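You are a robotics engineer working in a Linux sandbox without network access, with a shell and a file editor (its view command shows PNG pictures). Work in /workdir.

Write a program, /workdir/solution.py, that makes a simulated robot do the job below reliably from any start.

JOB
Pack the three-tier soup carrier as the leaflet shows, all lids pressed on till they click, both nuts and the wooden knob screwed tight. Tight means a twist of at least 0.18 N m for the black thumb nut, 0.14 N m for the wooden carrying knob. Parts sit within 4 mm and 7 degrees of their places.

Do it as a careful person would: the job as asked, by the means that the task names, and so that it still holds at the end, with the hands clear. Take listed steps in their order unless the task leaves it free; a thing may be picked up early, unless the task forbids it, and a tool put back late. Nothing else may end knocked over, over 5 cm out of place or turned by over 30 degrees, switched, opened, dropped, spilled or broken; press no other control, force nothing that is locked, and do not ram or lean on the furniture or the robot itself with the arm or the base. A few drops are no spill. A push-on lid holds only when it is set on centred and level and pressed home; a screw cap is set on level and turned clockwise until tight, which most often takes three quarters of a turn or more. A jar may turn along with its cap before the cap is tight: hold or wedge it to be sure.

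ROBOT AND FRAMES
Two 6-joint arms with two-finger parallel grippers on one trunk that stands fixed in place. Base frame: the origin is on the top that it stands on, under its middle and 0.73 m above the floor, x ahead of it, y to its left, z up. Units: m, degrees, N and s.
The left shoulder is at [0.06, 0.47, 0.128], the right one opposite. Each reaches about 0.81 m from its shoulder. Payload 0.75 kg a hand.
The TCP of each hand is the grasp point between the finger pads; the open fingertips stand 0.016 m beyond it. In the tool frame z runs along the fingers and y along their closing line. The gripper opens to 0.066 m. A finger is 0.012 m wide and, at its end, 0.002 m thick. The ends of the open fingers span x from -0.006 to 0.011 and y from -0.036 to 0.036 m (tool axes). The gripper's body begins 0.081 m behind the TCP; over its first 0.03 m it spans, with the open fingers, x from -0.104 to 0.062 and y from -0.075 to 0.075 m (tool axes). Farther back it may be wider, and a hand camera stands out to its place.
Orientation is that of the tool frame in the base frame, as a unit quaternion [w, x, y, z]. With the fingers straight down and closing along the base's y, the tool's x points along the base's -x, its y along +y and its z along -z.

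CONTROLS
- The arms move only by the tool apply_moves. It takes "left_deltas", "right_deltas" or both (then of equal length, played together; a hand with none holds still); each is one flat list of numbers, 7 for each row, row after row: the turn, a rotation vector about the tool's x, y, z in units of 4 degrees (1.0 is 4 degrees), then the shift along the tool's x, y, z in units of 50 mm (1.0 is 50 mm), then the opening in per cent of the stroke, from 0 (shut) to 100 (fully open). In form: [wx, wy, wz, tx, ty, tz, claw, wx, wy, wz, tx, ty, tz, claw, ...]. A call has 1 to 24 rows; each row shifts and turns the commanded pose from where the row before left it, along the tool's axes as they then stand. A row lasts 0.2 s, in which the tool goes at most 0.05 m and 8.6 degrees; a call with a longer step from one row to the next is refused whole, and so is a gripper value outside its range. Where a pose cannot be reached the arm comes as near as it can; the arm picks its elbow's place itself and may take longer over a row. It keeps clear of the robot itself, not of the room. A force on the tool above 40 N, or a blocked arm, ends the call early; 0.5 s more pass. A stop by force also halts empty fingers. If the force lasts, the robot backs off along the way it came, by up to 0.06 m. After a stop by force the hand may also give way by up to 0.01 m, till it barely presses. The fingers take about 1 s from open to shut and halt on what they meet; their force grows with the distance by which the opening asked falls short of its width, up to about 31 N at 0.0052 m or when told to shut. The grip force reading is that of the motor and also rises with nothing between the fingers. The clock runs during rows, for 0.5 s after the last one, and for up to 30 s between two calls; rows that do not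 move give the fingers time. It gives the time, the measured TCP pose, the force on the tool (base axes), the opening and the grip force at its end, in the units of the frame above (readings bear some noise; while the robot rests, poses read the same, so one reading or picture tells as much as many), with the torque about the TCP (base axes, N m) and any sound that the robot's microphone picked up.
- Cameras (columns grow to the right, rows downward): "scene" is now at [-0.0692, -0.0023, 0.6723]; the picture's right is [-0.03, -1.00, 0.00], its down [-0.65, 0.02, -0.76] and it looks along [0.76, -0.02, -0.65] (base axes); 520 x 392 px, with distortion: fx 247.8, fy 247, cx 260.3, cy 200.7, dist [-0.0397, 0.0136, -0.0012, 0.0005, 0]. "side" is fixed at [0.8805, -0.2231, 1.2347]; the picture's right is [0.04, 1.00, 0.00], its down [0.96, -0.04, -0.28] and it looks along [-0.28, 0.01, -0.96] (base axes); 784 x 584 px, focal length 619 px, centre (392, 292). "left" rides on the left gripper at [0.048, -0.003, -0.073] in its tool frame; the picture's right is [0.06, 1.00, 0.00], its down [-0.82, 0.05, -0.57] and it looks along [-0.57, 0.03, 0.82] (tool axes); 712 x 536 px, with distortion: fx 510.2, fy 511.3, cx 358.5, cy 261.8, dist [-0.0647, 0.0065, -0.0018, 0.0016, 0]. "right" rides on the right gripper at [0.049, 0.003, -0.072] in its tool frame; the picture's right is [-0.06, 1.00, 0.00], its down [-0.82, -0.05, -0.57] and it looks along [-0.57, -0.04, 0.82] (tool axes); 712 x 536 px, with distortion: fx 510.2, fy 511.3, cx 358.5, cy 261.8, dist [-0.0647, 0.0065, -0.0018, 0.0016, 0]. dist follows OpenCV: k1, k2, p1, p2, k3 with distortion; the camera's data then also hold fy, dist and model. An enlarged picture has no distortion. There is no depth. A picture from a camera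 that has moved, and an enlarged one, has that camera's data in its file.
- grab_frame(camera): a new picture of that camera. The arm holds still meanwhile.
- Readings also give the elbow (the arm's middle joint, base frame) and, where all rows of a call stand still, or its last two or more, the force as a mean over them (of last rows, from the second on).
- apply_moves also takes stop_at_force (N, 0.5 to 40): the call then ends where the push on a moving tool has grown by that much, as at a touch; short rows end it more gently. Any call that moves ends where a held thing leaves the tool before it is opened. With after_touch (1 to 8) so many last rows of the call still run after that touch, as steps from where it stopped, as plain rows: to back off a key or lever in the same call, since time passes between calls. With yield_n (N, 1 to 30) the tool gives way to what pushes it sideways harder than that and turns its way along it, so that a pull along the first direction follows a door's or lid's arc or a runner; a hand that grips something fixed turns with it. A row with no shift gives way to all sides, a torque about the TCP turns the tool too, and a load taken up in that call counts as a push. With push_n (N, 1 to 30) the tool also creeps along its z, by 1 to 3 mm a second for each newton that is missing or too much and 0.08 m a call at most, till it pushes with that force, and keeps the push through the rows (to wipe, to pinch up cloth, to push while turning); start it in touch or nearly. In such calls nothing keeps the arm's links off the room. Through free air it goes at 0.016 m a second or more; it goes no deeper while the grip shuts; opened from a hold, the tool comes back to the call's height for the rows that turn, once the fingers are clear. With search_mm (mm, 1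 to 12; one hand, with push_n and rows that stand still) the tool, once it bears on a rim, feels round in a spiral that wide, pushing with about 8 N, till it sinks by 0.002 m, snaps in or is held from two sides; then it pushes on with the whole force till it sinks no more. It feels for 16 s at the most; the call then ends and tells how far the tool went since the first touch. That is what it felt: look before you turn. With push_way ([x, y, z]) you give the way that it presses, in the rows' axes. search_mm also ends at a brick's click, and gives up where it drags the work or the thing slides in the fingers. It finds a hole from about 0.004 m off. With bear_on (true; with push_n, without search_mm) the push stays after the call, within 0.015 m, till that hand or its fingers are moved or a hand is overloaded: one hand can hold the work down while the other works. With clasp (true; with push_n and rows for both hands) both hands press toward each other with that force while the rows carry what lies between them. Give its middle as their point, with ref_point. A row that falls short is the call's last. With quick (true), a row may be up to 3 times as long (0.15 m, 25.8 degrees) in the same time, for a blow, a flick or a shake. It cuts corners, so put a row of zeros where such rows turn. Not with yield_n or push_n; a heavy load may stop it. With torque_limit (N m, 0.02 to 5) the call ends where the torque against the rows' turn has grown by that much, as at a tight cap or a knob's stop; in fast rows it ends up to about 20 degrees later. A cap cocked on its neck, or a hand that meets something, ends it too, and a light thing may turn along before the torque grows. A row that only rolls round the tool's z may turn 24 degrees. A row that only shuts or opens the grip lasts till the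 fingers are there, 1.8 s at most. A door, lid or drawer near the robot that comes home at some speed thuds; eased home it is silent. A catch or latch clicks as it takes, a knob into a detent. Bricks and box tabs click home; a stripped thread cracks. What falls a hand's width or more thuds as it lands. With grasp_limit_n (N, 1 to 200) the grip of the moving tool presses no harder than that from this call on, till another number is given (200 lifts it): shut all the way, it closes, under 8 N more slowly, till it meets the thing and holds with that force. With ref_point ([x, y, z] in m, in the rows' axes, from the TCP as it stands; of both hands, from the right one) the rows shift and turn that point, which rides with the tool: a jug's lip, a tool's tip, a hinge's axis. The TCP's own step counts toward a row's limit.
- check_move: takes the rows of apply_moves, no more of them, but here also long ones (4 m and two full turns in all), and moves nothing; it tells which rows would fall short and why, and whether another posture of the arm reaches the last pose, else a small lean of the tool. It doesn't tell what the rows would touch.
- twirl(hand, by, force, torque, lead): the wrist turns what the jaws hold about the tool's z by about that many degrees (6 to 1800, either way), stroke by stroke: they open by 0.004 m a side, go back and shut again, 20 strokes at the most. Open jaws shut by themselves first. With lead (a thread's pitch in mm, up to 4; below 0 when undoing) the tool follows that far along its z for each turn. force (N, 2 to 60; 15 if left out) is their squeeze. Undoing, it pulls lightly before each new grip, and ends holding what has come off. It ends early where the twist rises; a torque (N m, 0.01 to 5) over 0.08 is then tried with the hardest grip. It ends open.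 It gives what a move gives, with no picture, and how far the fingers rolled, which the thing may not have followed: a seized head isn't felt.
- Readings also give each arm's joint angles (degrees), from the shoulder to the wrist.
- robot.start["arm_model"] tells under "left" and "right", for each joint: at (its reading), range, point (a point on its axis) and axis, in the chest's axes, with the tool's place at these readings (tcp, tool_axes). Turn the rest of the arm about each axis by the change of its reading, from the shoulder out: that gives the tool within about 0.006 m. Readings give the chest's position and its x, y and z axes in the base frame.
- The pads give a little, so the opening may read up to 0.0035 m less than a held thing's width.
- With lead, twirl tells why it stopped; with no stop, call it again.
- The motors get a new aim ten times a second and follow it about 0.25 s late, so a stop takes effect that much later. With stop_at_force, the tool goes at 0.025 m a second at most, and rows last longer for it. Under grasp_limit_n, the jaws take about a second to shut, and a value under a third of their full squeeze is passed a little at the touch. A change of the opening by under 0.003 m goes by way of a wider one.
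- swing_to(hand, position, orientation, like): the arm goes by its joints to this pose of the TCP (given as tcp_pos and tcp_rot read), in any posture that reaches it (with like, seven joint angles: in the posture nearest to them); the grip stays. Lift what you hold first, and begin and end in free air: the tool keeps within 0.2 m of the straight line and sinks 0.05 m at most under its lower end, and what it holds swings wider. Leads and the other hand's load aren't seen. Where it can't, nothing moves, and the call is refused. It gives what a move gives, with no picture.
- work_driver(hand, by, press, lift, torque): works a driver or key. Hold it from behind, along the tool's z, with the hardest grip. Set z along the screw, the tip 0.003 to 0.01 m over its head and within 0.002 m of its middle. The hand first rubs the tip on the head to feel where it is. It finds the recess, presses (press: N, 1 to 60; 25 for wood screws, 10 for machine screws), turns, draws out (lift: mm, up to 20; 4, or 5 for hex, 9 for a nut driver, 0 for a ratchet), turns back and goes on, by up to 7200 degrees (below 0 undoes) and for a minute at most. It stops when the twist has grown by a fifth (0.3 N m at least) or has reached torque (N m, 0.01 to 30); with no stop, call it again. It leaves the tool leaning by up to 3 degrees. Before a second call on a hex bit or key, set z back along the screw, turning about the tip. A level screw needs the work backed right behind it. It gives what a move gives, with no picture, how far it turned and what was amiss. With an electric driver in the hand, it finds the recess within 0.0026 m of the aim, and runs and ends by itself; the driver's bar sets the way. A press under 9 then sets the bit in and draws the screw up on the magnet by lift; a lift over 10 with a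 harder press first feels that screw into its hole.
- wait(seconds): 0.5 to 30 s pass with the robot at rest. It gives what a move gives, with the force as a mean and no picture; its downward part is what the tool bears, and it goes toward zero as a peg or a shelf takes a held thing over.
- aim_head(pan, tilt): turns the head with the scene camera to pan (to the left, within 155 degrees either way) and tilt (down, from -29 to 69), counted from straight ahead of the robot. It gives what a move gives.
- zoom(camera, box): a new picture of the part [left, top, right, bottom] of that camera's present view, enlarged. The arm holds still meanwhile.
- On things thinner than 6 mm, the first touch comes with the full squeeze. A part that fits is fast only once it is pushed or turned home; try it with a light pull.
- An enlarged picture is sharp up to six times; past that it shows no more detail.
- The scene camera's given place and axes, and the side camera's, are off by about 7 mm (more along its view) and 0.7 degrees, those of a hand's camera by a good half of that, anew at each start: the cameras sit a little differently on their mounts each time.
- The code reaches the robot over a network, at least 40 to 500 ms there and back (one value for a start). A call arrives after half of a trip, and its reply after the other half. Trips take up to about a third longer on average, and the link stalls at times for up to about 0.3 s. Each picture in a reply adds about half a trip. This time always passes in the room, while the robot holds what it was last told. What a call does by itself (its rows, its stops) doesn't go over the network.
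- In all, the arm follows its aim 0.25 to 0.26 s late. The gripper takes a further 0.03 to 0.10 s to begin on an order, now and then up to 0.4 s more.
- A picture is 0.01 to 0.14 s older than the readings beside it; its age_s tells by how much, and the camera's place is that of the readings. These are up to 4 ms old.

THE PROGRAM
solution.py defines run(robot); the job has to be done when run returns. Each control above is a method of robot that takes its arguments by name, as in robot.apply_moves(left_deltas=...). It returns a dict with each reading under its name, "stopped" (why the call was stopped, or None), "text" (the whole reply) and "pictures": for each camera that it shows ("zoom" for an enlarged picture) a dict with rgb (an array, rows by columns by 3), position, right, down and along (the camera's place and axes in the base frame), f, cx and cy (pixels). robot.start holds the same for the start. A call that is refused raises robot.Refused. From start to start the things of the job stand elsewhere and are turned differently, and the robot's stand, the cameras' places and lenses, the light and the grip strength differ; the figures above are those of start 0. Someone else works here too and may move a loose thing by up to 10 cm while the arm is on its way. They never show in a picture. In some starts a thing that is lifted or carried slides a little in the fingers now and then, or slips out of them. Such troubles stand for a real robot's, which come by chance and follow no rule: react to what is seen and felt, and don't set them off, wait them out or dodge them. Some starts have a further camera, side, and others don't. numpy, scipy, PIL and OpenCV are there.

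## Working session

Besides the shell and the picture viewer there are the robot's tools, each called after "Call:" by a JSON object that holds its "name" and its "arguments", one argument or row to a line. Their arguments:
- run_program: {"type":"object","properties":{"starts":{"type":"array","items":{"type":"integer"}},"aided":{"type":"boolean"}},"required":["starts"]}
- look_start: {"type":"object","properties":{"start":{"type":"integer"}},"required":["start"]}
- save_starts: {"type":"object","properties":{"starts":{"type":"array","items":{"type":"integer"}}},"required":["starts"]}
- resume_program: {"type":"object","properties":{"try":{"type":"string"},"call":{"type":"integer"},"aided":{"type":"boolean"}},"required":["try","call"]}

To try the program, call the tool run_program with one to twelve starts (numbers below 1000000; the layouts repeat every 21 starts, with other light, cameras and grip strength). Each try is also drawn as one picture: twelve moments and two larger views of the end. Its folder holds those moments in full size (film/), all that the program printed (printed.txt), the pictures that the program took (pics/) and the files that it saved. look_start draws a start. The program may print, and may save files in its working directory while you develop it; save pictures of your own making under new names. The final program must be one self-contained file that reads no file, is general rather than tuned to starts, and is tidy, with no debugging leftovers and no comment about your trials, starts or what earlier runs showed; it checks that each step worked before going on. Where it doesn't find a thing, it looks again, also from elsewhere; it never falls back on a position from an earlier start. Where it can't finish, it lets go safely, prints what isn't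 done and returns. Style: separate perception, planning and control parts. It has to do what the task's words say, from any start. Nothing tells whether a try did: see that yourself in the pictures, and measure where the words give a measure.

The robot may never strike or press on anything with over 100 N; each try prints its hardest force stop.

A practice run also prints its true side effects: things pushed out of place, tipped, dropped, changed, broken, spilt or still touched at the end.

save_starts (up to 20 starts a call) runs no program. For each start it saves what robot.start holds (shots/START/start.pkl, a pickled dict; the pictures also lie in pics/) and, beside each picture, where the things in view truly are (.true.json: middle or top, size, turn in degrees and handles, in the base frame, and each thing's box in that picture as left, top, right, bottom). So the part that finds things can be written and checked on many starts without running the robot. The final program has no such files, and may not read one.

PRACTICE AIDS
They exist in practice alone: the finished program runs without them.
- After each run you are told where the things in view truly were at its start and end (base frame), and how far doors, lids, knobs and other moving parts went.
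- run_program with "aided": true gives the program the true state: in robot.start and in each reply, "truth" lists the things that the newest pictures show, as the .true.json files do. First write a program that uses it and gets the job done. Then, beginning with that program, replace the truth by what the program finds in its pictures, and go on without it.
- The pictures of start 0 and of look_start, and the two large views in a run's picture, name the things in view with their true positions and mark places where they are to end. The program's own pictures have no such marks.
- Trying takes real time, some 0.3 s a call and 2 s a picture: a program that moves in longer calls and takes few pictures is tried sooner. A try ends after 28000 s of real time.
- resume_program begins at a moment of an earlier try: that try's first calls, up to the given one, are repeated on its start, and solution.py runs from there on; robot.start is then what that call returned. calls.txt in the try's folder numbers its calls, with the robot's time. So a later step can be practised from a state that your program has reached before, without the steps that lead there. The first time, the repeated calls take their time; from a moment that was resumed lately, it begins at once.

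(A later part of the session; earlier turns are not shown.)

View /workdir/runs/002_start0/film.png

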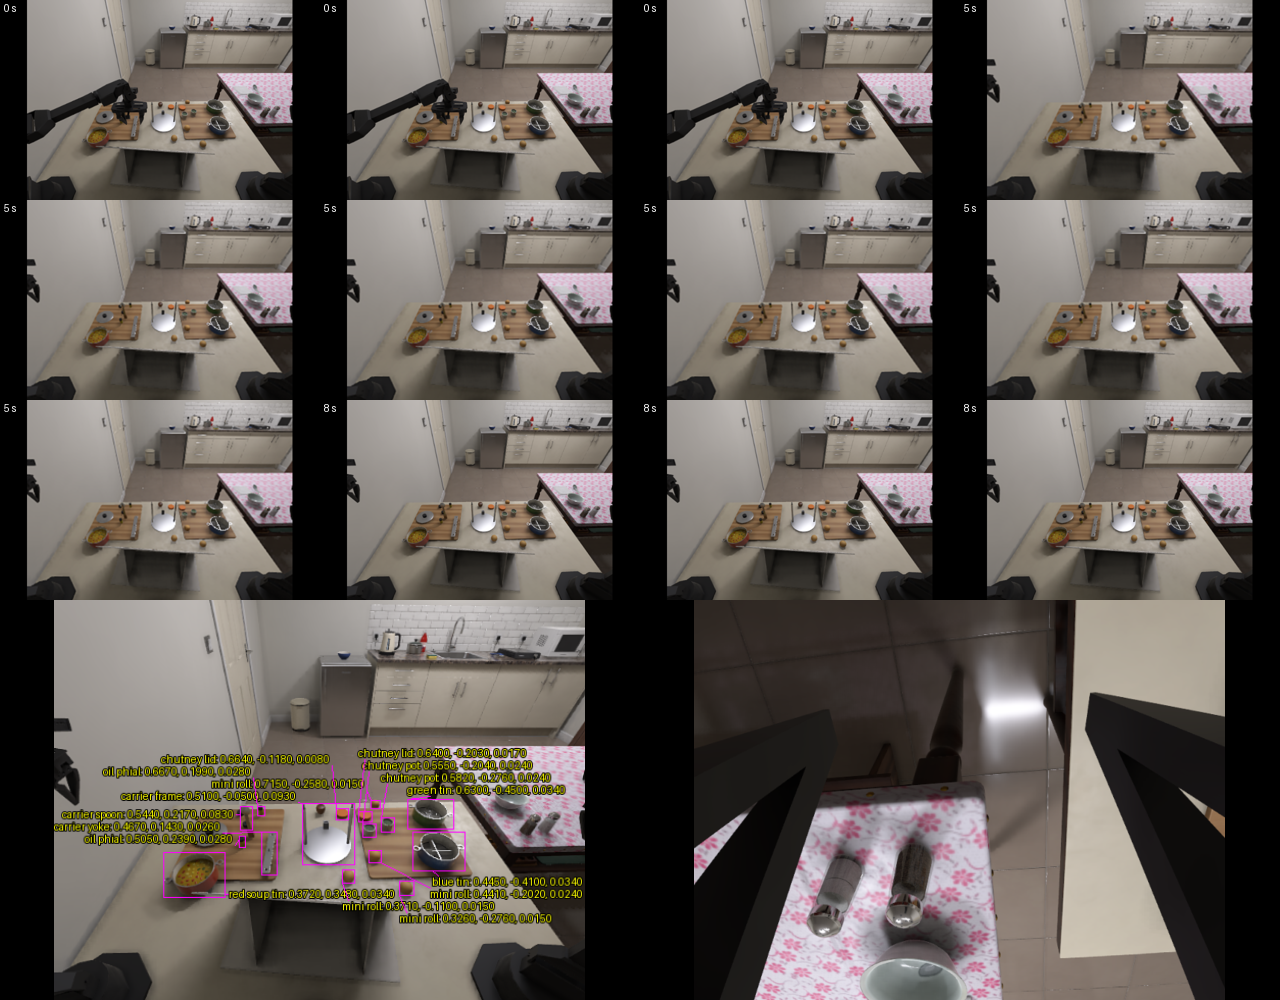

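View /workdir/runs/002_start0/pics/002_zoom.png

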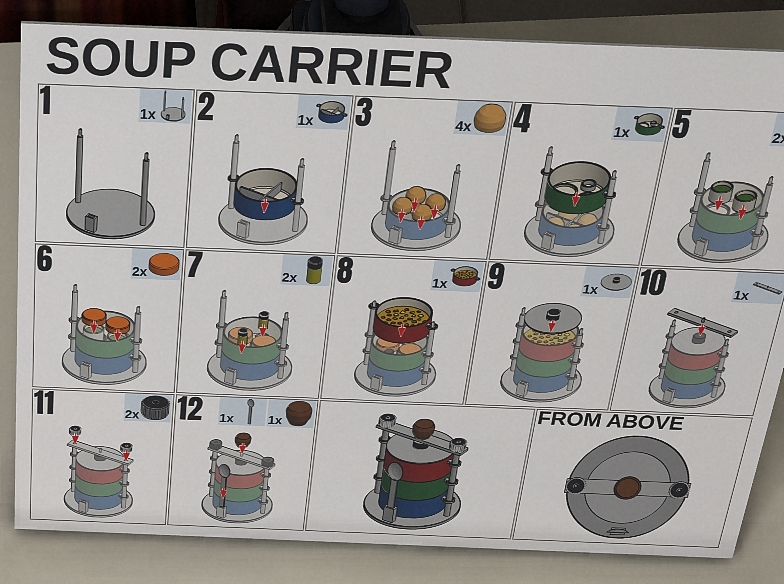

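```bash
cd /workdir; cat > mont.py <<'EOF'
import sys,cv2,numpy as np,os
# usage: mont.py out cols scale files...
out,cols,scale=sys.argv[1],int(sys.argv[2]),float(sys.argv[3])
ims=[]
for f in sys.argv[4:]:
    im=cv2.imread(f)
    im=cv2.resize(im,None,fx=scale,fy=scale,interpolation=cv2.INTER_AREA)
    cv2.putText(im,os.path.basename(f)[:-4],(3,14),0,0.5,(0,255,255),1)
    ims.append(im)
h=max(i.shape[0] for i in ims);w=max(i.shape[1] for i in ims)
rows=(len(ims)+cols-1)//cols
M=np.zeros((rows*h,cols*w,3),np.uint8)
for k,i in enumerate(ims):
    M[k//cols*h:k//cols*h+i.shape[0],k%cols*w:k%cols*w+i.shape[1]]=i
cv2.imwrite(out,M)
EOF
cd runs/002_start0/pics; python3 /workdir/mont.py /workdir/v/a.png 2 1 003_zoom.png 004_zoom.png 005_zoom.png 006_zoom.png;  python3 /workdir/mont.py /workdir/v/b.png 2 0.9 007_zoom.png 009_zoom.png 01?_zoom.png
```

```text
(no output)
```

View /workdir/v/a.png

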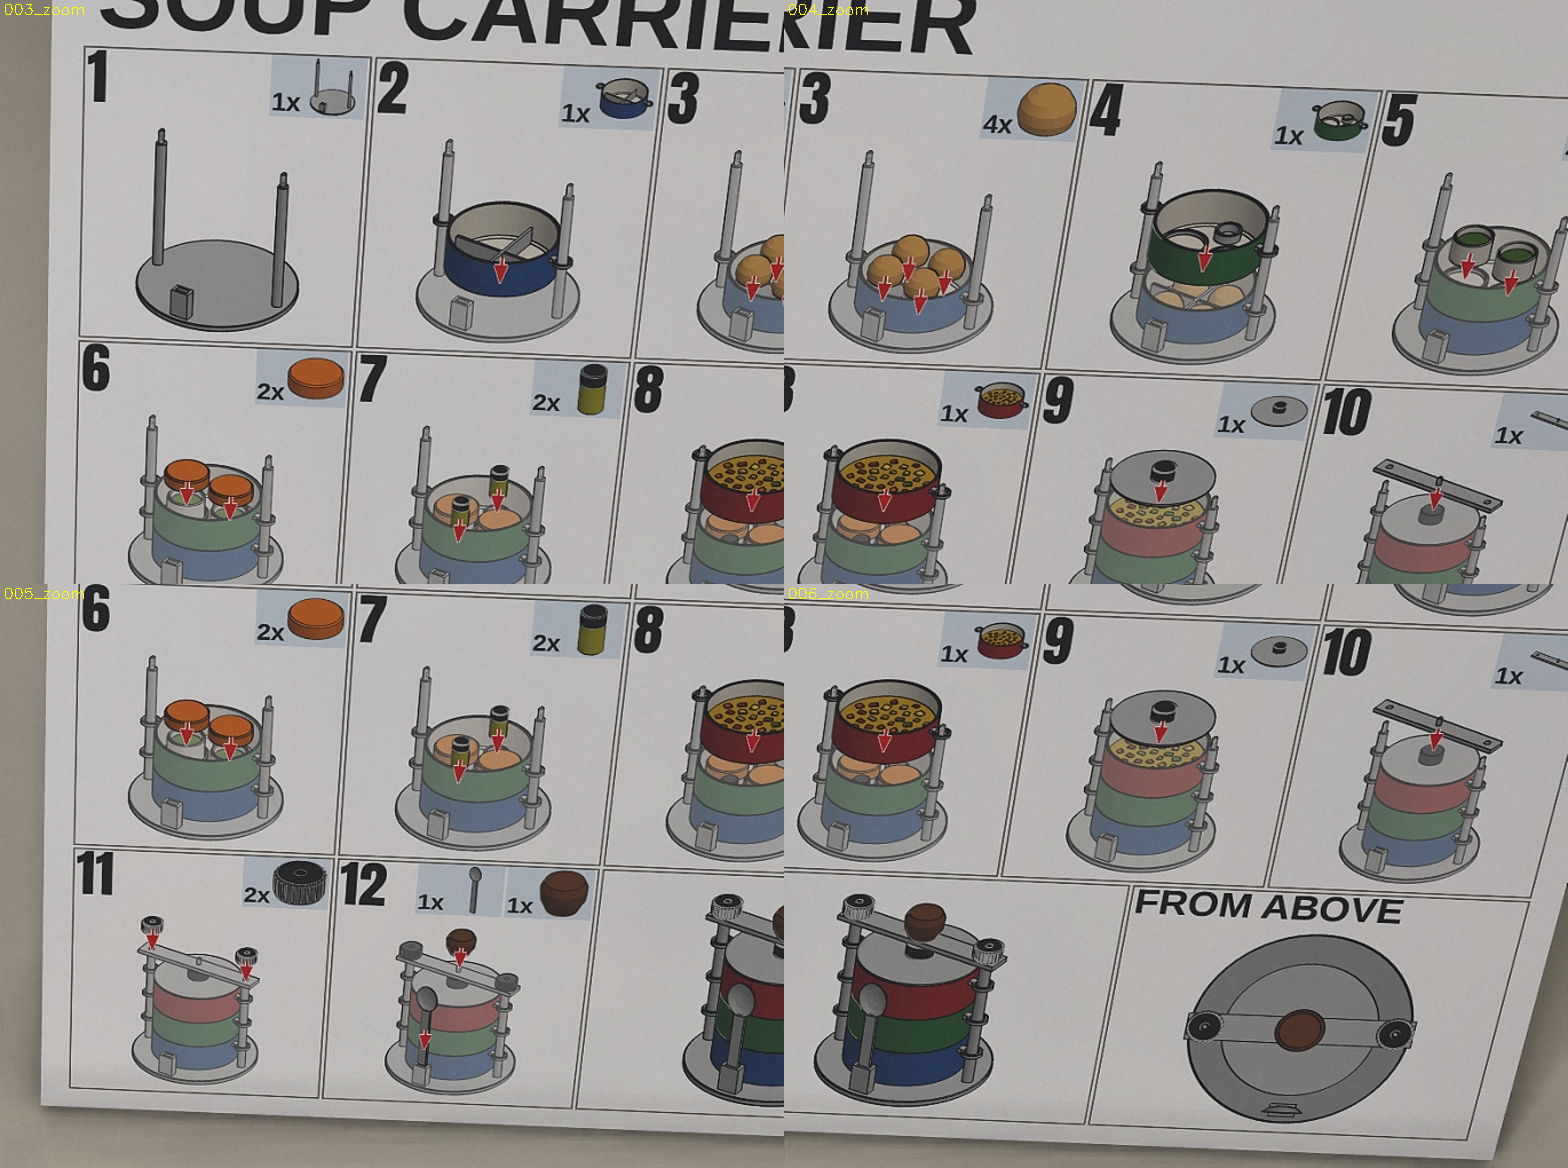

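View /workdir/v/b.png

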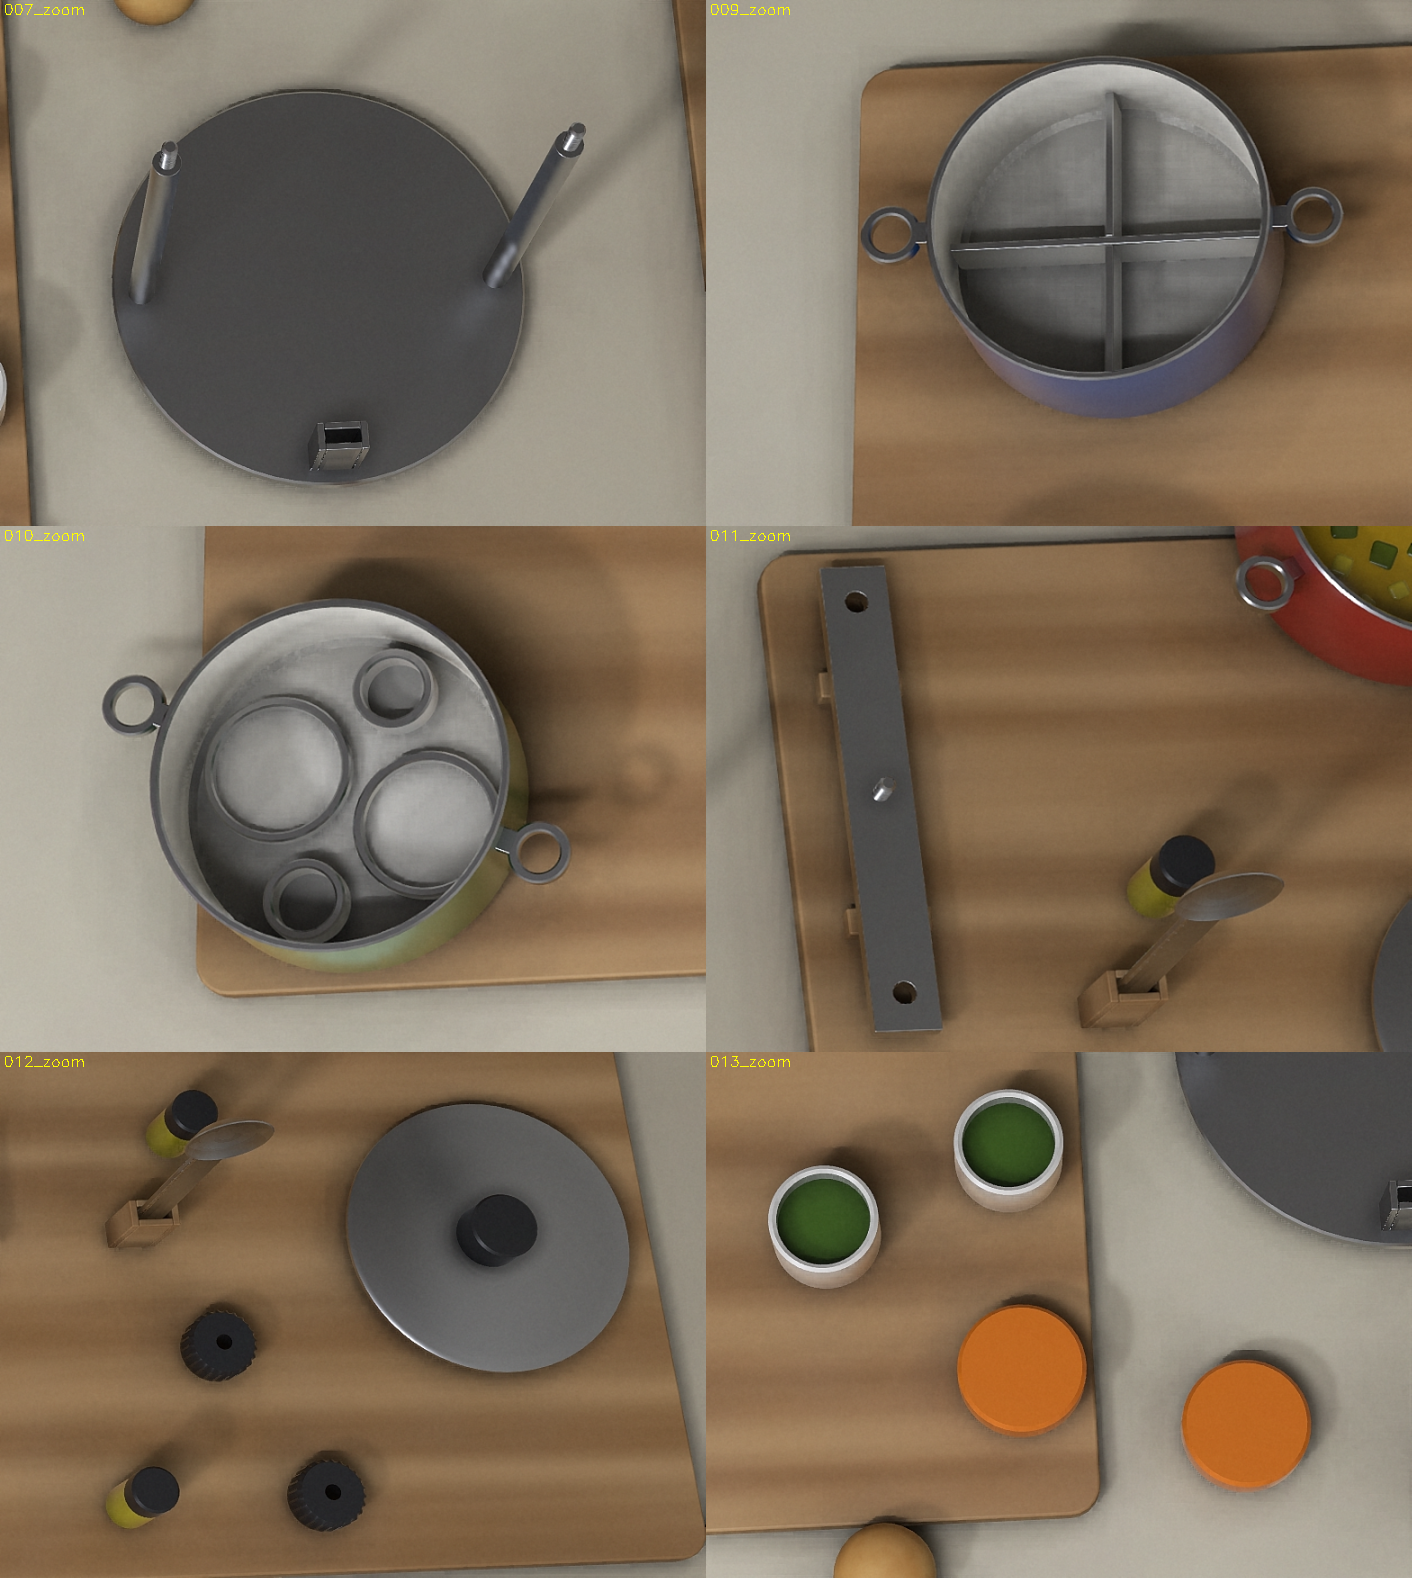

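```bash
cd /workdir; python3 -c "
import json,glob,numpy as np
for s in range(12):
    T={}
    for f in glob.glob(f'shots/{s}/pics/*.true.json'):
        for t in json.load(open(f))['things']:
            T[(t['name'],tuple(t['centre']))]=t
    out=[]
    for (n,c),t in sorted(T.items()):
        dl=np.hypot(c[0]-.06,c[1]-.47);dr=np.hypot(c[0]-.06,c[1]+.47)
        big=n in('carrier frame','carrier yoke','carrier spoon') or 'tin' in n
        out.append(f'{n.split()[0 if \"tin\" in n else -1]}'+(f'({c[0]:.3f},{c[1]:.3f},{t[\"yaw\"]:.0f},z{t[\"foot_top_z\"][0]},t{t[\"tilt\"]})' if big else '')+(f'L{dl:.2f}R{dr:.2f}' if n=='carrier frame' else (f'L{dl:.2f}' if dl<dr else f'R{dr:.2f}')))
    print(s,' '.join(out))
    if s in(0,5,9):print({n:t['size'] for (n,c),t in T.items()})
"
```

```text
0 blue(0.445,-0.410,90,z0.009,t0)R0.39 frame(0.510,-0.050,90,z0.0,t0)L0.69R0.62 spoon(0.544,0.217,90,z0.009,t2)L0.55 yoke(0.467,0.143,180,z0.017,t0)L0.52 lidR0.64 lidR0.70 potR0.56 potR0.56 green(0.630,-0.450,-112,z0.009,t0)R0.57 rollR0.33 rollR0.48 rollR0.47 rollR0.69 phialL0.50 phialL0.66 red(0.372,0.348,-65,z0.009,t0)L0.34
{'carrier frame': [0.172, 0.172, 0.187], 'blue tin': [0.169, 0.121, 0.05], 'green tin': [0.169, 0.121, 0.05], 'red soup tin': [0.169, 0.121, 0.05], 'mini roll': [0.039, 0.039, 0.03], 'chutney pot': [0.042, 0.042, 0.029], 'oil phial': [0.02, 0.02, 0.038], 'carrier yoke': [0.176, 0.024, 0.018], 'carrier spoon': [0.032, 0.006, 0.147], 'chutney lid': [0.049, 0.049, 0.015]}
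1 blue(0.358,-0.437,163,z0.009,t0)R0.30 frame(0.457,-0.067,88,z0.0,t0)L0.67R0.57 spoon(0.491,0.180,90,z0.009,t2)L0.52 yoke(0.415,0.105,-180,z0.017,t0)L0.51 lidR0.54 lidR0.68 potR0.71 potR0.61 green(0.561,-0.420,90,z0.009,t0)R0.50 rollR0.24 rollR0.44 rollR0.42 rollR0.64 phialL0.41 phialL0.69 red(0.316,0.367,-119,z0.009,t0)L0.28
2 blue(0.370,-0.437,-88,z0.009,t0)R0.31 frame(0.420,-0.007,-165,z0.0,t0)L0.60R0.59 spoon(0.492,0.230,90,z0.009,t2)L0.49 yoke(0.415,0.155,180,z0.017,t0)L0.47 lidL0.67 lidR0.70 potR0.49 potR0.60 green(0.604,-0.408,-60,z0.009,t0)R0.55 rollR0.28 rollR0.36 rollR0.46 rollR0.52 phialL0.46 phialL0.63 red(0.321,0.367,57,z0.009,t0)L0.28
3 blue(0.385,-0.475,102,z0.009,t0)R0.33 frame(0.510,-0.050,90,z0.0,t0)L0.69R0.62 spoon(0.541,0.190,91,z0.009,t2)L0.56 yoke(0.466,0.113,-179,z0.017,t0)L0.54 lidR0.64 lidR0.61 potR0.56 potR0.76 green(0.634,-0.449,-107,z0.009,t0)R0.57 rollR0.32 rollR0.43 rollR0.40 rollR0.49 phialR0.48 phialL0.49 red(0.347,0.279,175,z-0.005,t8)L0.34
4 blue(0.326,-0.458,-29,z0.009,t0)R0.27 frame(0.531,-0.065,-84,z0.0,t0)L0.71R0.62 spoon(0.491,0.180,90,z0.009,t2)L0.52 yoke(0.415,0.105,-180,z0.017,t0)L0.51 lidR0.41 lidR0.60 potR0.50 potR0.53 green(0.613,-0.442,72,z0.009,t0)R0.55 rollR0.48 rollR0.37 rollR0.56 rollR0.42 phialL0.53 phialL0.62 red(0.354,0.353,-44,z0.009,t0)L0.32
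5 blue(0.350,-0.396,-92,z0.009,t0)R0.30 frame(0.472,-0.006,88,z0.0,t0)L0.63R0.62 spoon(0.492,0.230,90,z0.009,t2)L0.49 yoke(0.415,0.155,180,z0.017,t0)L0.47 lidR0.60 lidR0.69 potR0.53 potR0.72 green(0.557,-0.438,-9,z0.009,t0)R0.50 rollR0.27 rollR0.49 rollR0.44 rollR0.59 phialL0.53 phialL0.43 red(0.383,0.415,-174,z0.009,t0)L0.33
{'carrier frame': [0.172, 0.172, 0.187], 'blue tin': [0.169, 0.121, 0.05], 'green tin': [0.169, 0.121, 0.05], 'red soup tin': [0.169, 0.121, 0.05], 'mini roll': [0.039, 0.039, 0.03], 'chutney pot': [0.042, 0.042, 0.029], 'oil phial': [0.02, 0.02, 0.038], 'carrier yoke': [0.176, 0.024, 0.018], 'carrier spoon': [0.032, 0.006, 0.147], 'chutney lid': [0.049, 0.049, 0.015]}
6 blue(0.342,-0.394,-128,z0.009,t0)R0.29 frame(0.415,-0.015,-4,z0.0,t0)L0.60R0.58 spoon(0.485,0.251,91,z0.009,t2)L0.48 yoke(0.410,0.175,-179,z0.017,t0)L0.46 lidR0.45 lidR0.55 potL0.65 potR0.61 green(0.557,-0.437,-171,z0.009,t0)R0.50 rollR0.47 rollR0.69 rollR0.72 rollR0.69 phialL0.33 phialL0.55 red(0.380,0.437,-175,z0.009,t0)L0.32
7 blue(0.445,-0.410,90,z0.009,t0)R0.39 frame(0.516,-0.037,96,z0.0,t0)L0.68R0.63 spoon(0.541,0.180,90,z0.009,t2)L0.56 yoke(0.465,0.105,-180,z0.017,t0)L0.55 lidR0.76 lidR0.74 potR0.25 potR0.56 green(0.645,-0.452,-24,z0.009,t0)R0.59 rollR0.33 rollR0.43 rollR0.51 rollR0.58 phialL0.31 phialL0.54 red(0.445,0.308,90,z0.009,t0)L0.42
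8 blue(0.405,-0.498,87,z0.009,t0)R0.35 frame(0.510,-0.050,90,z0.0,t0)L0.69R0.62 spoon(0.541,0.180,90,z0.009,t2)L0.56 yoke(0.475,0.105,157,z0.017,t0)L0.55 lidR0.50 lidR0.67 potR0.47 potR0.58 green(0.630,-0.427,17,z0.009,t0)R0.57 rollR0.23 rollR0.43 rollR0.41 rollR0.72 phialL0.68 phialL0.69 red(0.394,0.317,75,z0.009,t0)L0.37
9 blue(0.348,-0.362,156,z-0.006,t8)R0.31 frame(0.520,0.012,90,z0.0,t0)L0.65R0.67 spoon(0.541,0.230,90,z0.009,t2)L0.54 yoke(0.465,0.155,-180,z0.017,t0)L0.51 lidR0.54 lidR0.67 potR0.45 potR0.57 green(0.655,-0.427,-178,z0.009,t0)R0.60 rollR0.55 rollR0.42 rollR0.48 rollR0.76 phialL0.51 phialL0.76 red(0.377,0.387,83,z0.009,t0)L0.33
{'carrier frame': [0.172, 0.172, 0.187], 'blue tin': [0.169, 0.121, 0.05], 'green tin': [0.169, 0.121, 0.05], 'red soup tin': [0.169, 0.121, 0.05], 'mini roll': [0.039, 0.039, 0.03], 'chutney pot': [0.042, 0.042, 0.029], 'oil phial': [0.02, 0.02, 0.038], 'carrier yoke': [0.176, 0.024, 0.018], 'carrier spoon': [0.032, 0.006, 0.147], 'chutney lid': [0.049, 0.049, 0.015]}
10 blue(0.447,-0.468,41,z0.009,t0)R0.39 frame(0.519,-0.050,-5,z0.0,t0)L0.69R0.62 spoon(0.541,0.180,90,z0.009,t2)L0.56 yoke(0.465,0.105,-180,z0.017,t0)L0.55 lidR0.65 lidR0.77 potR0.55 potR0.66 green(0.650,-0.496,177,z0.009,t0)R0.59 rollR0.24 rollR0.55 rollR0.42 rollR0.48 phialR0.49 phialL0.40 red(0.391,0.340,-100,z0.009,t0)L0.36
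11 blue(0.450,-0.336,90,z0.009,t0)R0.41 frame(0.510,0.050,90,z0.0,t0)L0.62R0.69 spoon(0.541,0.280,90,z0.009,t2)L0.52 yoke(0.465,0.205,-180,z0.017,t0)L0.48 lidR0.50 lidR0.66 potR0.57 potR0.61 green(0.674,-0.387,93,z0.009,t0)R0.62 rollR0.35 rollL0.56 rollR0.47 rollR0.54 phialL0.36 phialL0.59 red(0.396,0.463,4,z0.009,t0)L0.34
```

```bash
cd /workdir; cat > solution.py <<'EOF'
import json, time, numpy as np, os, sys
def show(tag,r,h='right'):
    print(tag, r['clock'], r[h+'_tcp_pos'], r[h+'_tcp_rot'], r[h+'_joint angles'], r[h+'_ft_force'], r[h+'_opening'], r['stopped'])
def run(robot):
    print(os.getcwd(), sys.version, os.cpu_count())
    t=time.time()
    show('start',robot.start)
    for i in range(3):
        show('zero',robot.apply_moves(right_deltas=[0,0,0,0,0,0,100]))
    r=robot.check_move(right_deltas=[0,0,0,0,0,0,100]); print(r)
    r=robot.check_move(right_deltas=[0,0,0,-10,0,0,100]); print(r)
    r=robot.swing_to(hand='right',position=[0.45,-0.25,0.15],orientation=[0,0,1,0]); print(r['text'][:200]); show('swing',r)
    show('zero',robot.apply_moves(right_deltas=[0,0,0,0,0,0,100]))
    show('wait',robot.wait(seconds=3))
    for ax in (3,4,5):
        for sg in (1,-1):
            for i in range(8):
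                row=[0]*6+[100]; row[ax]=sg*0.02
                show(f'ax{ax} {sg}',robot.apply_moves(right_deltas=row))
    print(time.time()-t)
EOF
```

```text
(no output)
```

Call:
{"name": "run_program", "arguments": {
  "starts": [0]
}}

```text
start 0: the program ran to its end; ended at 60 s after 56 calls; force stops 0; side effects: none; picture: runs/003_start0/film.png
truly, at the start (base frame, m): carrier frame middle [0.51, -0.05, 0.093], turned 90.0 degrees; blue tin middle [0.445, -0.41, 0.034], turned 90.0 degrees; green tin middle [0.63, -0.45, 0.034], turned -112.0 degrees; red soup tin middle [0.372, 0.348, 0.034], turned -65.0 degrees; mini roll middle [0.371, -0.11, 0.015], turned -133.0 degrees; mini roll middle [0.441, -0.202, 0.024], turned 17.0 degrees; mini roll middle [0.715, -0.258, 0.015], turned 21.0 degrees; mini roll middle [0.326, -0.276, 0.015], turned 127.0 degrees; chutney pot middle [0.582, -0.276, 0.024], turned -179.0 degrees; oil phial middle [0.667, 0.199, 0.028], turned 148.0 degrees; chutney pot middle [0.555, -0.204, 0.024], turned 90.0 degrees; oil phial middle [0.505, 0.239, 0.028], turned 171.0 degrees; carrier yoke middle [0.467, 0.143, 0.026], turned 180.0 degrees; carrier spoon middle [0.544, 0.217, 0.083], turned 90.0 degrees; chutney lid middle [0.664, -0.118, 0.008], turned 25.0 degrees; chutney lid middle [0.64, -0.203, 0.017], turned 90.0 degrees
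truly, at the end (base frame, m): carrier frame middle [0.51, -0.05, 0.093], turned 90.0 degrees; blue tin middle [0.445, -0.41, 0.034], turned 90.0 degrees; green tin middle [0.63, -0.45, 0.034], turned -112.0 degrees; red soup tin middle [0.372, 0.348, 0.034], turned -65.0 degrees; mini roll middle [0.371, -0.11, 0.015], turned -133.0 degrees; mini roll middle [0.441, -0.202, 0.024], turned 17.0 degrees; mini roll middle [0.715, -0.258, 0.015], turned 21.0 degrees; mini roll middle [0.326, -0.276, 0.015], turned 127.0 degrees; chutney pot middle [0.582, -0.276, 0.024], turned -179.0 degrees; oil phial middle [0.667, 0.199, 0.028], turned 148.0 degrees; chutney pot middle [0.555, -0.204, 0.024], turned 90.0 degrees; oil phial middle [0.505, 0.239, 0.028], turned 171.0 degrees; carrier yoke middle [0.467, 0.143, 0.026], turned 180.0 degrees; carrier spoon middle [0.544, 0.217, 0.083], turned 90.0 degrees; chutney lid middle [0.664, -0.118, 0.008], turned 25.0 degrees; chutney lid middle [0.64, -0.203, 0.017], turned 90.0 degrees
.8, 29.7] [4.5, 2.3, 2.3] 0.0659 None
ax4 -1 42.3 [0.4491, -0.2474, 0.1419] [-0.009, -0.001, 1.0, -0.005] [29.8, 19.6, 0.0, 79.9, 0.0, 81.8, 29.7] [5.1, 4.2, 2.1] 0.0659 None
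ax4 -1 43.3 [0.4487, -0.2493, 0.1401] [-0.011, -0.001, 1.0, -0.007] [29.6, 19.6, 0.0, 80.2, 0.0, 81.8, 29.5] [4.4, 2.2, 0.8] 0.0659 None
ax5 1 44.3 [0.4488, -0.2494, 0.1401] [-0.011, -0.001, 1.0, -0.007] [29.6, 19.6, 0.0, 80.2, 0.0, 81.8, 29.5] [4.5, 3.3, 2.8] 0.0659 None
ax5 1 45.4 [0.4491, -0.2493, 0.1396] [-0.01, -0.001, 1.0, -0.006] [29.6, 19.6, 0.0, 80.3, 0.0, 81.6, 29.5] [5.3, 3.1, 2.5] 0.0659 None
ax5 1 46.3 [0.4494, -0.2492, 0.139] [-0.01, -0.001, 1.0, -0.006] [29.6, 19.5, 0.0, 80.4, 0.0, 81.3, 29.5] [4.4, 2.4, 2.3] 0.0659 None
ax5 1 47.6 [0.449, -0.2495, 0.1378] [-0.01, -0.001, 1.0, -0.006] [29.6, 19.5, 0.0, 80.7, 0.0, 81.1, 29.5] [4.7, 2.8, 3.1] 0.0659 None
ax5 1 48.6 [0.4493, -0.2493, 0.1375] [-0.009, -0.001, 1.0, -0.005] [29.6, 19.5, 0.0, 80.7, 0.0, 81.0, 29.5] [3.4, 2.7, 3.1] 0.0659 None
ax5 1 49.6 [0.4489, -0.2497, 0.136] [-0.01, -0.001, 1.0, -0.006] [29.6, 19.5, 0.0, 81.0, 0.0, 80.7, 29.5] [5.1, 2.8, 2.7] 0.0659 None
ax5 1 50.6 [0.4484, -0.2496, 0.1351] [-0.01, -0.001, 1.0, -0.006] [29.6, 19.5, 0.0, 81.3, 0.0, 80.6, 29.5] [4.7, 3.5, 3.1] 0.0659 None
ax5 1 51.6 [0.4487, -0.2495, 0.1349] [-0.009, -0.001, 1.0, -0.005] [29.6, 19.5, 0.0, 81.3, 0.0, 80.4, 29.5] [4.6, 2.2, 1.4] 0.0659 None
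ax5 -1 52.6 [0.4485, -0.2496, 0.1347] [-0.01, -0.001, 1.0, -0.006] [29.6, 19.5, 0.0, 81.3, 0.0, 80.4, 29.5] [4.2, 3.0, 2.2] 0.0659 None
ax5 -1 53.6 [0.4485, -0.2496, 0.1346] [-0.01, -0.001, 1.0, -0.006] [29.6, 19.5, 0.0, 81.4, 0.0, 80.4, 29.5] [0.4, -0.4, 0.0] 0.0659 None
ax5 -1 54.6 [0.4484, -0.2497, 0.1347] [-0.01, -0.001, 1.0, -0.006] [29.6, 19.5, 0.0, 81.4, 0.0, 80.4, 29.5] [-1.1, 0.4, -2.4] 0.0659 None
ax5 -1 55.6 [0.448, -0.25, 0.1348] [-0.01, 0.0, 1.0, -0.006] [29.6, 19.5, 0.0, 81.3, 0.0, 80.6, 29.5] [-1.2, -0.1, -2.1] 0.0659 None
ax5 -1 56.6 [0.4479, -0.2506, 0.1348] [-0.011, 0.0, 1.0, -0.007] [29.5, 19.5, 0.0, 81.3, 0.0, 80.7, 29.5] [-1.0, -0.2, -3.0] 0.0659 None
ax5 -1 57.6 [0.4475, -0.2509, 0.1352] [-0.012, 0.0, 1.0, -0.008] [29.5, 19.5, 0.0, 81.3, 0.0, 80.9, 29.5] [-2.7, -1.5, -4.2] 0.0659 None
ax5 -1 58.7 [0.4473, -0.2504, 0.136] [-0.012, 0.0, 1.0, -0.007] [29.5, 19.5, 0.0, 81.1, 0.0, 81.0, 29.5] [-2.6, -1.4, -3.1] 0.0659 None
ax5 -1 59.7 [0.4475, -0.2506, 0.137] [-0.012, 0.0, 1.0, -0.008] [29.5, 19.5, 0.0, 80.9, 0.0, 81.3, 29.5] [-1.5, -1.0, -3.7] 0.0659 None
42.25598907470703
```

```bash
cd /workdir; cat $(ls -d runs/* | tail -1)/printed.txt
```

```text
/workdir/runs/003_start0 3.13.15 (main, Aug  5 2026, 12:25:43) [GCC 15.3.0] 2
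start 0.0 [0.3268, -0.7158, 0.2309] [-0.011, 0.002, 1.0, 0.01] [-42.6, 1.8, 0.0, 87.3, -0.1, 92.6, -42.4] [-0.7, 0.7, -0.9] 0.0659 None
zero 0.9 [0.327, -0.7156, 0.2309] [-0.01, 0.002, 1.0, 0.011] [-42.6, 1.8, 0.0, 87.4, 0.0, 92.6, -42.5] [0.7, -0.5, 0.7] 0.0659 None
zero 1.9 [0.327, -0.7156, 0.2309] [-0.01, 0.002, 1.0, 0.011] [-42.6, 1.8, 0.0, 87.4, 0.0, 92.6, -42.5] [1.7, -0.6, -0.2] 0.0659 None
zero 2.9 [0.327, -0.7156, 0.2309] [-0.01, 0.002, 1.0, 0.011] [-42.6, 1.8, 0.0, 87.4, 0.0, 92.6, -42.5] [0.6, 0.4, -0.3] 0.0659 None
{'stopped': None, 'text': 'every row is in reach', 'every row is in reach': '', 'pictures': {}}
{'stopped': None, 'text': 'right hand would fall short: row 1 (row 1: the arm is stretched; short by 0.309 m and 0.0 degrees; no clear posture reaches the last pose from here)', 'right hand would fall short': 'row 1 (row 1: the arm is stretched; short by 0.309 m and 0.0 degrees; no clear posture reaches the last pose from here)', 'pictures': {}}
clock: 6.0
left_tcp_pos: [0.3324, 0.1161, 0.2204]
left_tcp_rot: [-0.005, 0.003, 1.0, 0.006]
left_ft_force: [0.0, -0.4, 0.2]
left_ft_torque: [0.01, -0.09, 0.01]
left_opening: 0.0659
left_gripper_force:
swing 6.0 [0.446, -0.2512, 0.1436] [-0.01, -0.003, 1.0, -0.005] [29.5, 18.8, 0.0, 80.8, 0.1, 81.9, 29.2] [-7.6, -3.7, -0.3] 0.0659 None
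zero 7.0 [0.4463, -0.2512, 0.1436] [-0.01, -0.002, 1.0, -0.005] [29.5, 18.8, 0.0, 80.7, 0.1, 81.9, 29.2] [-7.1, -4.4, -0.5] 0.0659 None
wait 10.8 [0.4469, -0.2509, 0.1437] [-0.01, -0.002, 1.0, -0.005] [29.5, 18.8, 0.0, 80.6, 0.0, 81.8, 29.2] [-5.0, -3.5, 1.0] 0.0659 None
ax3 1 11.8 [0.4473, -0.2507, 0.1436] [-0.009, -0.002, 1.0, -0.004] [29.5, 18.9, 0.0, 80.6, 0.0, 81.7, 29.3] [2.8, 1.4, 2.1] 0.0659 None
ax3 1 12.8 [0.4473, -0.2507, 0.1433] [-0.009, -0.001, 1.0, -0.004] [29.5, 18.9, 0.0, 80.7, 0.0, 81.6, 29.3] [4.4, 2.4, 2.6] 0.0659 None
ax3 1 13.8 [0.4468, -0.251, 0.1424] [-0.01, -0.001, 1.0, -0.005] [29.5, 18.9, 0.0, 80.8, 0.0, 81.6, 29.4] [5.0, 2.8, 2.5] 0.0659 None
ax3 1 14.8 [0.4461, -0.2511, 0.1409] [-0.011, -0.001, 1.0, -0.006] [29.5, 18.8, 0.0, 81.1, 0.0, 81.5, 29.4] [5.8, 3.4, 1.3] 0.0659 None
ax3 1 15.8 [0.4447, -0.2512, 0.139] [-0.013, -0.001, 1.0, -0.007] [29.6, 18.8, 0.0, 81.5, 0.0, 81.4, 29.5] [7.2, 4.7, 2.1] 0.0659 None
ax3 1 16.9 [0.4446, -0.2513, 0.139] [-0.013, -0.001, 1.0, -0.007] [29.6, 18.8, 0.0, 81.5, 0.0, 81.4, 29.5] [7.9, 5.1, 1.1] 0.0659 None
ax3 1 17.9 [0.4427, -0.2503, 0.1378] [-0.014, -0.001, 1.0, -0.008] [29.8, 18.8, 0.0, 81.9, 0.0, 81.3, 29.7] [9.2, 5.0, 0.7] 0.0659 None
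ax3 1 18.9 [0.4421, -0.251, 0.1365] [-0.015, -0.001, 1.0, -0.009] [29.8, 18.8, 0.0, 82.2, 0.0, 81.1, 29.7] [9.3, 4.8, 0.3] 0.0659 None
ax3 -1 19.9 [0.442, -0.251, 0.1366] [-0.015, -0.001, 1.0, -0.009] [29.8, 18.7, 0.0, 82.2, 0.0, 81.1, 29.7] [9.7, 5.2, 0.5] 0.0659 None
ax3 -1 21.0 [0.442, -0.251, 0.1367] [-0.015, -0.001, 1.0, -0.009] [29.8, 18.7, 0.0, 82.2, 0.0, 81.1, 29.7] [6.1, 3.1, -0.3] 0.0659 None
ax3 -1 22.0 [0.442, -0.251, 0.1369] [-0.015, -0.001, 1.0, -0.009] [29.8, 18.7, 0.0, 82.2, 0.0, 81.1, 29.7] [1.2, 1.0, -1.2] 0.0659 None
ax3 -1 23.0 [0.4426, -0.2506, 0.1375] [-0.013, -0.001, 1.0, -0.008] [29.8, 18.7, 0.0, 82.0, 0.0, 81.1, 29.7] [-2.2, -1.0, -3.7] 0.0659 None
ax3 -1 24.0 [0.444, -0.2499, 0.1394] [-0.01, -0.001, 1.0, -0.006] [29.8, 18.7, 0.0, 81.7, 0.0, 81.1, 29.7] [-4.4, -1.8, -2.9] 0.0659 None
ax3 -1 25.1 [0.4452, -0.2502, 0.1409] [-0.01, -0.001, 1.0, -0.005] [29.7, 18.7, 0.0, 81.4, 0.0, 81.1, 29.6] [-6.2, -2.5, -2.8] 0.0659 None
ax3 -1 26.1 [0.4463, -0.2505, 0.1423] [-0.008, -0.001, 1.0, -0.004] [29.6, 18.7, 0.0, 81.1, 0.0, 81.3, 29.5] [-6.8, -3.5, -2.7] 0.0659 None
ax3 -1 27.1 [0.4464, -0.2506, 0.1425] [-0.008, -0.001, 1.0, -0.004] [29.6, 18.7, 0.0, 81.1, 0.0, 81.3, 29.5] [-6.9, -3.3, -3.0] 0.0659 None
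ax4 1 28.1 [0.4475, -0.2499, 0.1434] [-0.007, -0.001, 1.0, -0.004] [29.6, 18.8, 0.0, 80.8, 0.0, 81.4, 29.5] [-8.1, -4.4, -2.1] 0.0659 None
ax4 1 29.2 [0.4479, -0.2496, 0.1431] [-0.007, -0.001, 1.0, -0.004] [29.6, 18.9, 0.0, 80.6, 0.0, 81.5, 29.5] [-7.8, -4.2, -2.7] 0.0659 None
ax4 1 30.2 [0.4479, -0.2489, 0.1438] [-0.007, -0.001, 1.0, -0.004] [29.7, 18.9, 0.0, 80.5, 0.0, 81.5, 29.5] [-8.0, -3.8, -2.2] 0.0659 None
ax4 1 31.2 [0.4477, -0.2482, 0.1434] [-0.007, -0.001, 1.0, -0.004] [29.8, 19.0, 0.0, 80.4, 0.0, 81.6, 29.6] [-8.5, -4.6, -2.0] 0.0659 None
ax4 1 32.2 [0.4476, -0.2476, 0.1436] [-0.007, -0.001, 1.0, -0.004] [29.8, 19.1, 0.0, 80.3, 0.0, 81.6, 29.7] [-8.4, -4.6, -2.4] 0.0659 None
ax4 1 33.2 [0.4476, -0.2463, 0.143] [-0.007, -0.001, 1.0, -0.004] [30.0, 19.3, 0.0, 80.1, 0.0, 81.6, 29.9] [-7.9, -4.5, -2.4] 0.0659 None
ax4 1 34.2 [0.448, -0.2456, 0.1437] [-0.007, -0.001, 1.0, -0.004] [30.1, 19.3, 0.0, 79.9, 0.0, 81.7, 29.9] [-8.3, -3.9, -2.1] 0.0659 None
ax4 1 35.2 [0.4481, -0.2438, 0.1429] [-0.007, -0.001, 1.0, -0.004] [30.2, 19.5, 0.0, 79.7, 0.0, 81.8, 30.1] [-8.0, -5.0, -2.3] 0.0659 None
ax4 -1 36.2 [0.4481, -0.2438, 0.1431] [-0.007, -0.001, 1.0, -0.004] [30.2, 19.6, 0.0, 79.6, 0.0, 81.8, 30.1] [-5.9, -2.8, -1.3] 0.0659 None
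ax4 -1 37.2 [0.4481, -0.2438, 0.1431] [-0.007, -0.001, 1.0, -0.004] [30.2, 19.6, 0.0, 79.6, 0.0, 81.8, 30.1] [-3.4, -1.1, -0.4] 0.0659 None
ax4 -1 38.3 [0.4487, -0.2445, 0.1431] [-0.007, 0.0, 1.0, -0.004] [30.1, 19.6, 0.0, 79.6, 0.0, 81.8, 30.0] [-0.2, 0.4, 0.8] 0.0659 None
ax4 -1 39.3 [0.4491, -0.2454, 0.1431] [-0.008, 0.0, 1.0, -0.004] [30.0, 19.6, 0.0, 79.6, 0.0, 81.8, 29.9] [0.9, 0.7, 1.4] 0.0659 None
ax4 -1 40.3 [0.4489, -0.2457, 0.1427] [-0.008, 0.0, 1.0, -0.005] [30.0, 19.6, 0.0, 79.7, 0.0, 81.8, 29.9] [3.4, 2.1, 0.6] 0.0659 None
ax4 -1 41.3 [0.4494, -0.2471, 0.1423] [-0.009, 0.0, 1.0, -0.005] [29.8, 19.6, 0.0, 79.8, 0.0, 81.8, 29.7] [4.5, 2.3, 2.3] 0.0659 None
ax4 -1 42.3 [0.4491, -0.2474, 0.1419] [-0.009, -0.001, 1.0, -0.005] [29.8, 19.6, 0.0, 79.9, 0.0, 81.8, 29.7] [5.1, 4.2, 2.1] 0.0659 None
ax4 -1 43.3 [0.4487, -0.2493, 0.1401] [-0.011, -0.001, 1.0, -0.007] [29.6, 19.6, 0.0, 80.2, 0.0, 81.8, 29.5] [4.4, 2.2, 0.8] 0.0659 None
ax5 1 44.3 [0.4488, -0.2494, 0.1401] [-0.011, -0.001, 1.0, -0.007] [29.6, 19.6, 0.0, 80.2, 0.0, 81.8, 29.5] [4.5, 3.3, 2.8] 0.0659 None
ax5 1 45.4 [0.4491, -0.2493, 0.1396] [-0.01, -0.001, 1.0, -0.006] [29.6, 19.6, 0.0, 80.3, 0.0, 81.6, 29.5] [5.3, 3.1, 2.5] 0.0659 None
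ax5 1 46.3 [0.4494, -0.2492, 0.139] [-0.01, -0.001, 1.0, -0.006] [29.6, 19.5, 0.0, 80.4, 0.0, 81.3, 29.5] [4.4, 2.4, 2.3] 0.0659 None
ax5 1 47.6 [0.449, -0.2495, 0.1378] [-0.01, -0.001, 1.0, -0.006] [29.6, 19.5, 0.0, 80.7, 0.0, 81.1, 29.5] [4.7, 2.8, 3.1] 0.0659 None
ax5 1 48.6 [0.4493, -0.2493, 0.1375] [-0.009, -0.001, 1.0, -0.005] [29.6, 19.5, 0.0, 80.7, 0.0, 81.0, 29.5] [3.4, 2.7, 3.1] 0.0659 None
ax5 1 49.6 [0.4489, -0.2497, 0.136] [-0.01, -0.001, 1.0, -0.006] [29.6, 19.5, 0.0, 81.0, 0.0, 80.7, 29.5] [5.1, 2.8, 2.7] 0.0659 None
ax5 1 50.6 [0.4484, -0.2496, 0.1351] [-0.01, -0.001, 1.0, -0.006] [29.6, 19.5, 0.0, 81.3, 0.0, 80.6, 29.5] [4.7, 3.5, 3.1] 0.0659 None
ax5 1 51.6 [0.4487, -0.2495, 0.1349] [-0.009, -0.001, 1.0, -0.005] [29.6, 19.5, 0.0, 81.3, 0.0, 80.4, 29.5] [4.6, 2.2, 1.4] 0.0659 None
ax5 -1 52.6 [0.4485, -0.2496, 0.1347] [-0.01, -0.001, 1.0, -0.006] [29.6, 19.5, 0.0, 81.3, 0.0, 80.4, 29.5] [4.2, 3.0, 2.2] 0.0659 None
ax5 -1 53.6 [0.4485, -0.2496, 0.1346] [-0.01, -0.001, 1.0, -0.006] [29.6, 19.5, 0.0, 81.4, 0.0, 80.4, 29.5] [0.4, -0.4, 0.0] 0.0659 None
ax5 -1 54.6 [0.4484, -0.2497, 0.1347] [-0.01, -0.001, 1.0, -0.006] [29.6, 19.5, 0.0, 81.4, 0.0, 80.4, 29.5] [-1.1, 0.4, -2.4] 0.0659 None
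ax5 -1 55.6 [0.448, -0.25, 0.1348] [-0.01, 0.0, 1.0, -0.006] [29.6, 19.5, 0.0, 81.3, 0.0, 80.6, 29.5] [-1.2, -0.1, -2.1] 0.0659 None
ax5 -1 56.6 [0.4479, -0.2506, 0.1348] [-0.011, 0.0, 1.0, -0.007] [29.5, 19.5, 0.0, 81.3, 0.0, 80.7, 29.5] [-1.0, -0.2, -3.0] 0.0659 None
ax5 -1 57.6 [0.4475, -0.2509, 0.1352] [-0.012, 0.0, 1.0, -0.008] [29.5, 19.5, 0.0, 81.3, 0.0, 80.9, 29.5] [-2.7, -1.5, -4.2] 0.0659 None
ax5 -1 58.7 [0.4473, -0.2504, 0.136] [-0.012, 0.0, 1.0, -0.007] [29.5, 19.5, 0.0, 81.1, 0.0, 81.0, 29.5] [-2.6, -1.4, -3.1] 0.0659 None
ax5 -1 59.7 [0.4475, -0.2506, 0.137] [-0.012, 0.0, 1.0, -0.008] [29.5, 19.5, 0.0, 80.9, 0.0, 81.3, 29.5] [-1.5, -1.0, -3.7] 0.0659 None
42.25598907470703
```

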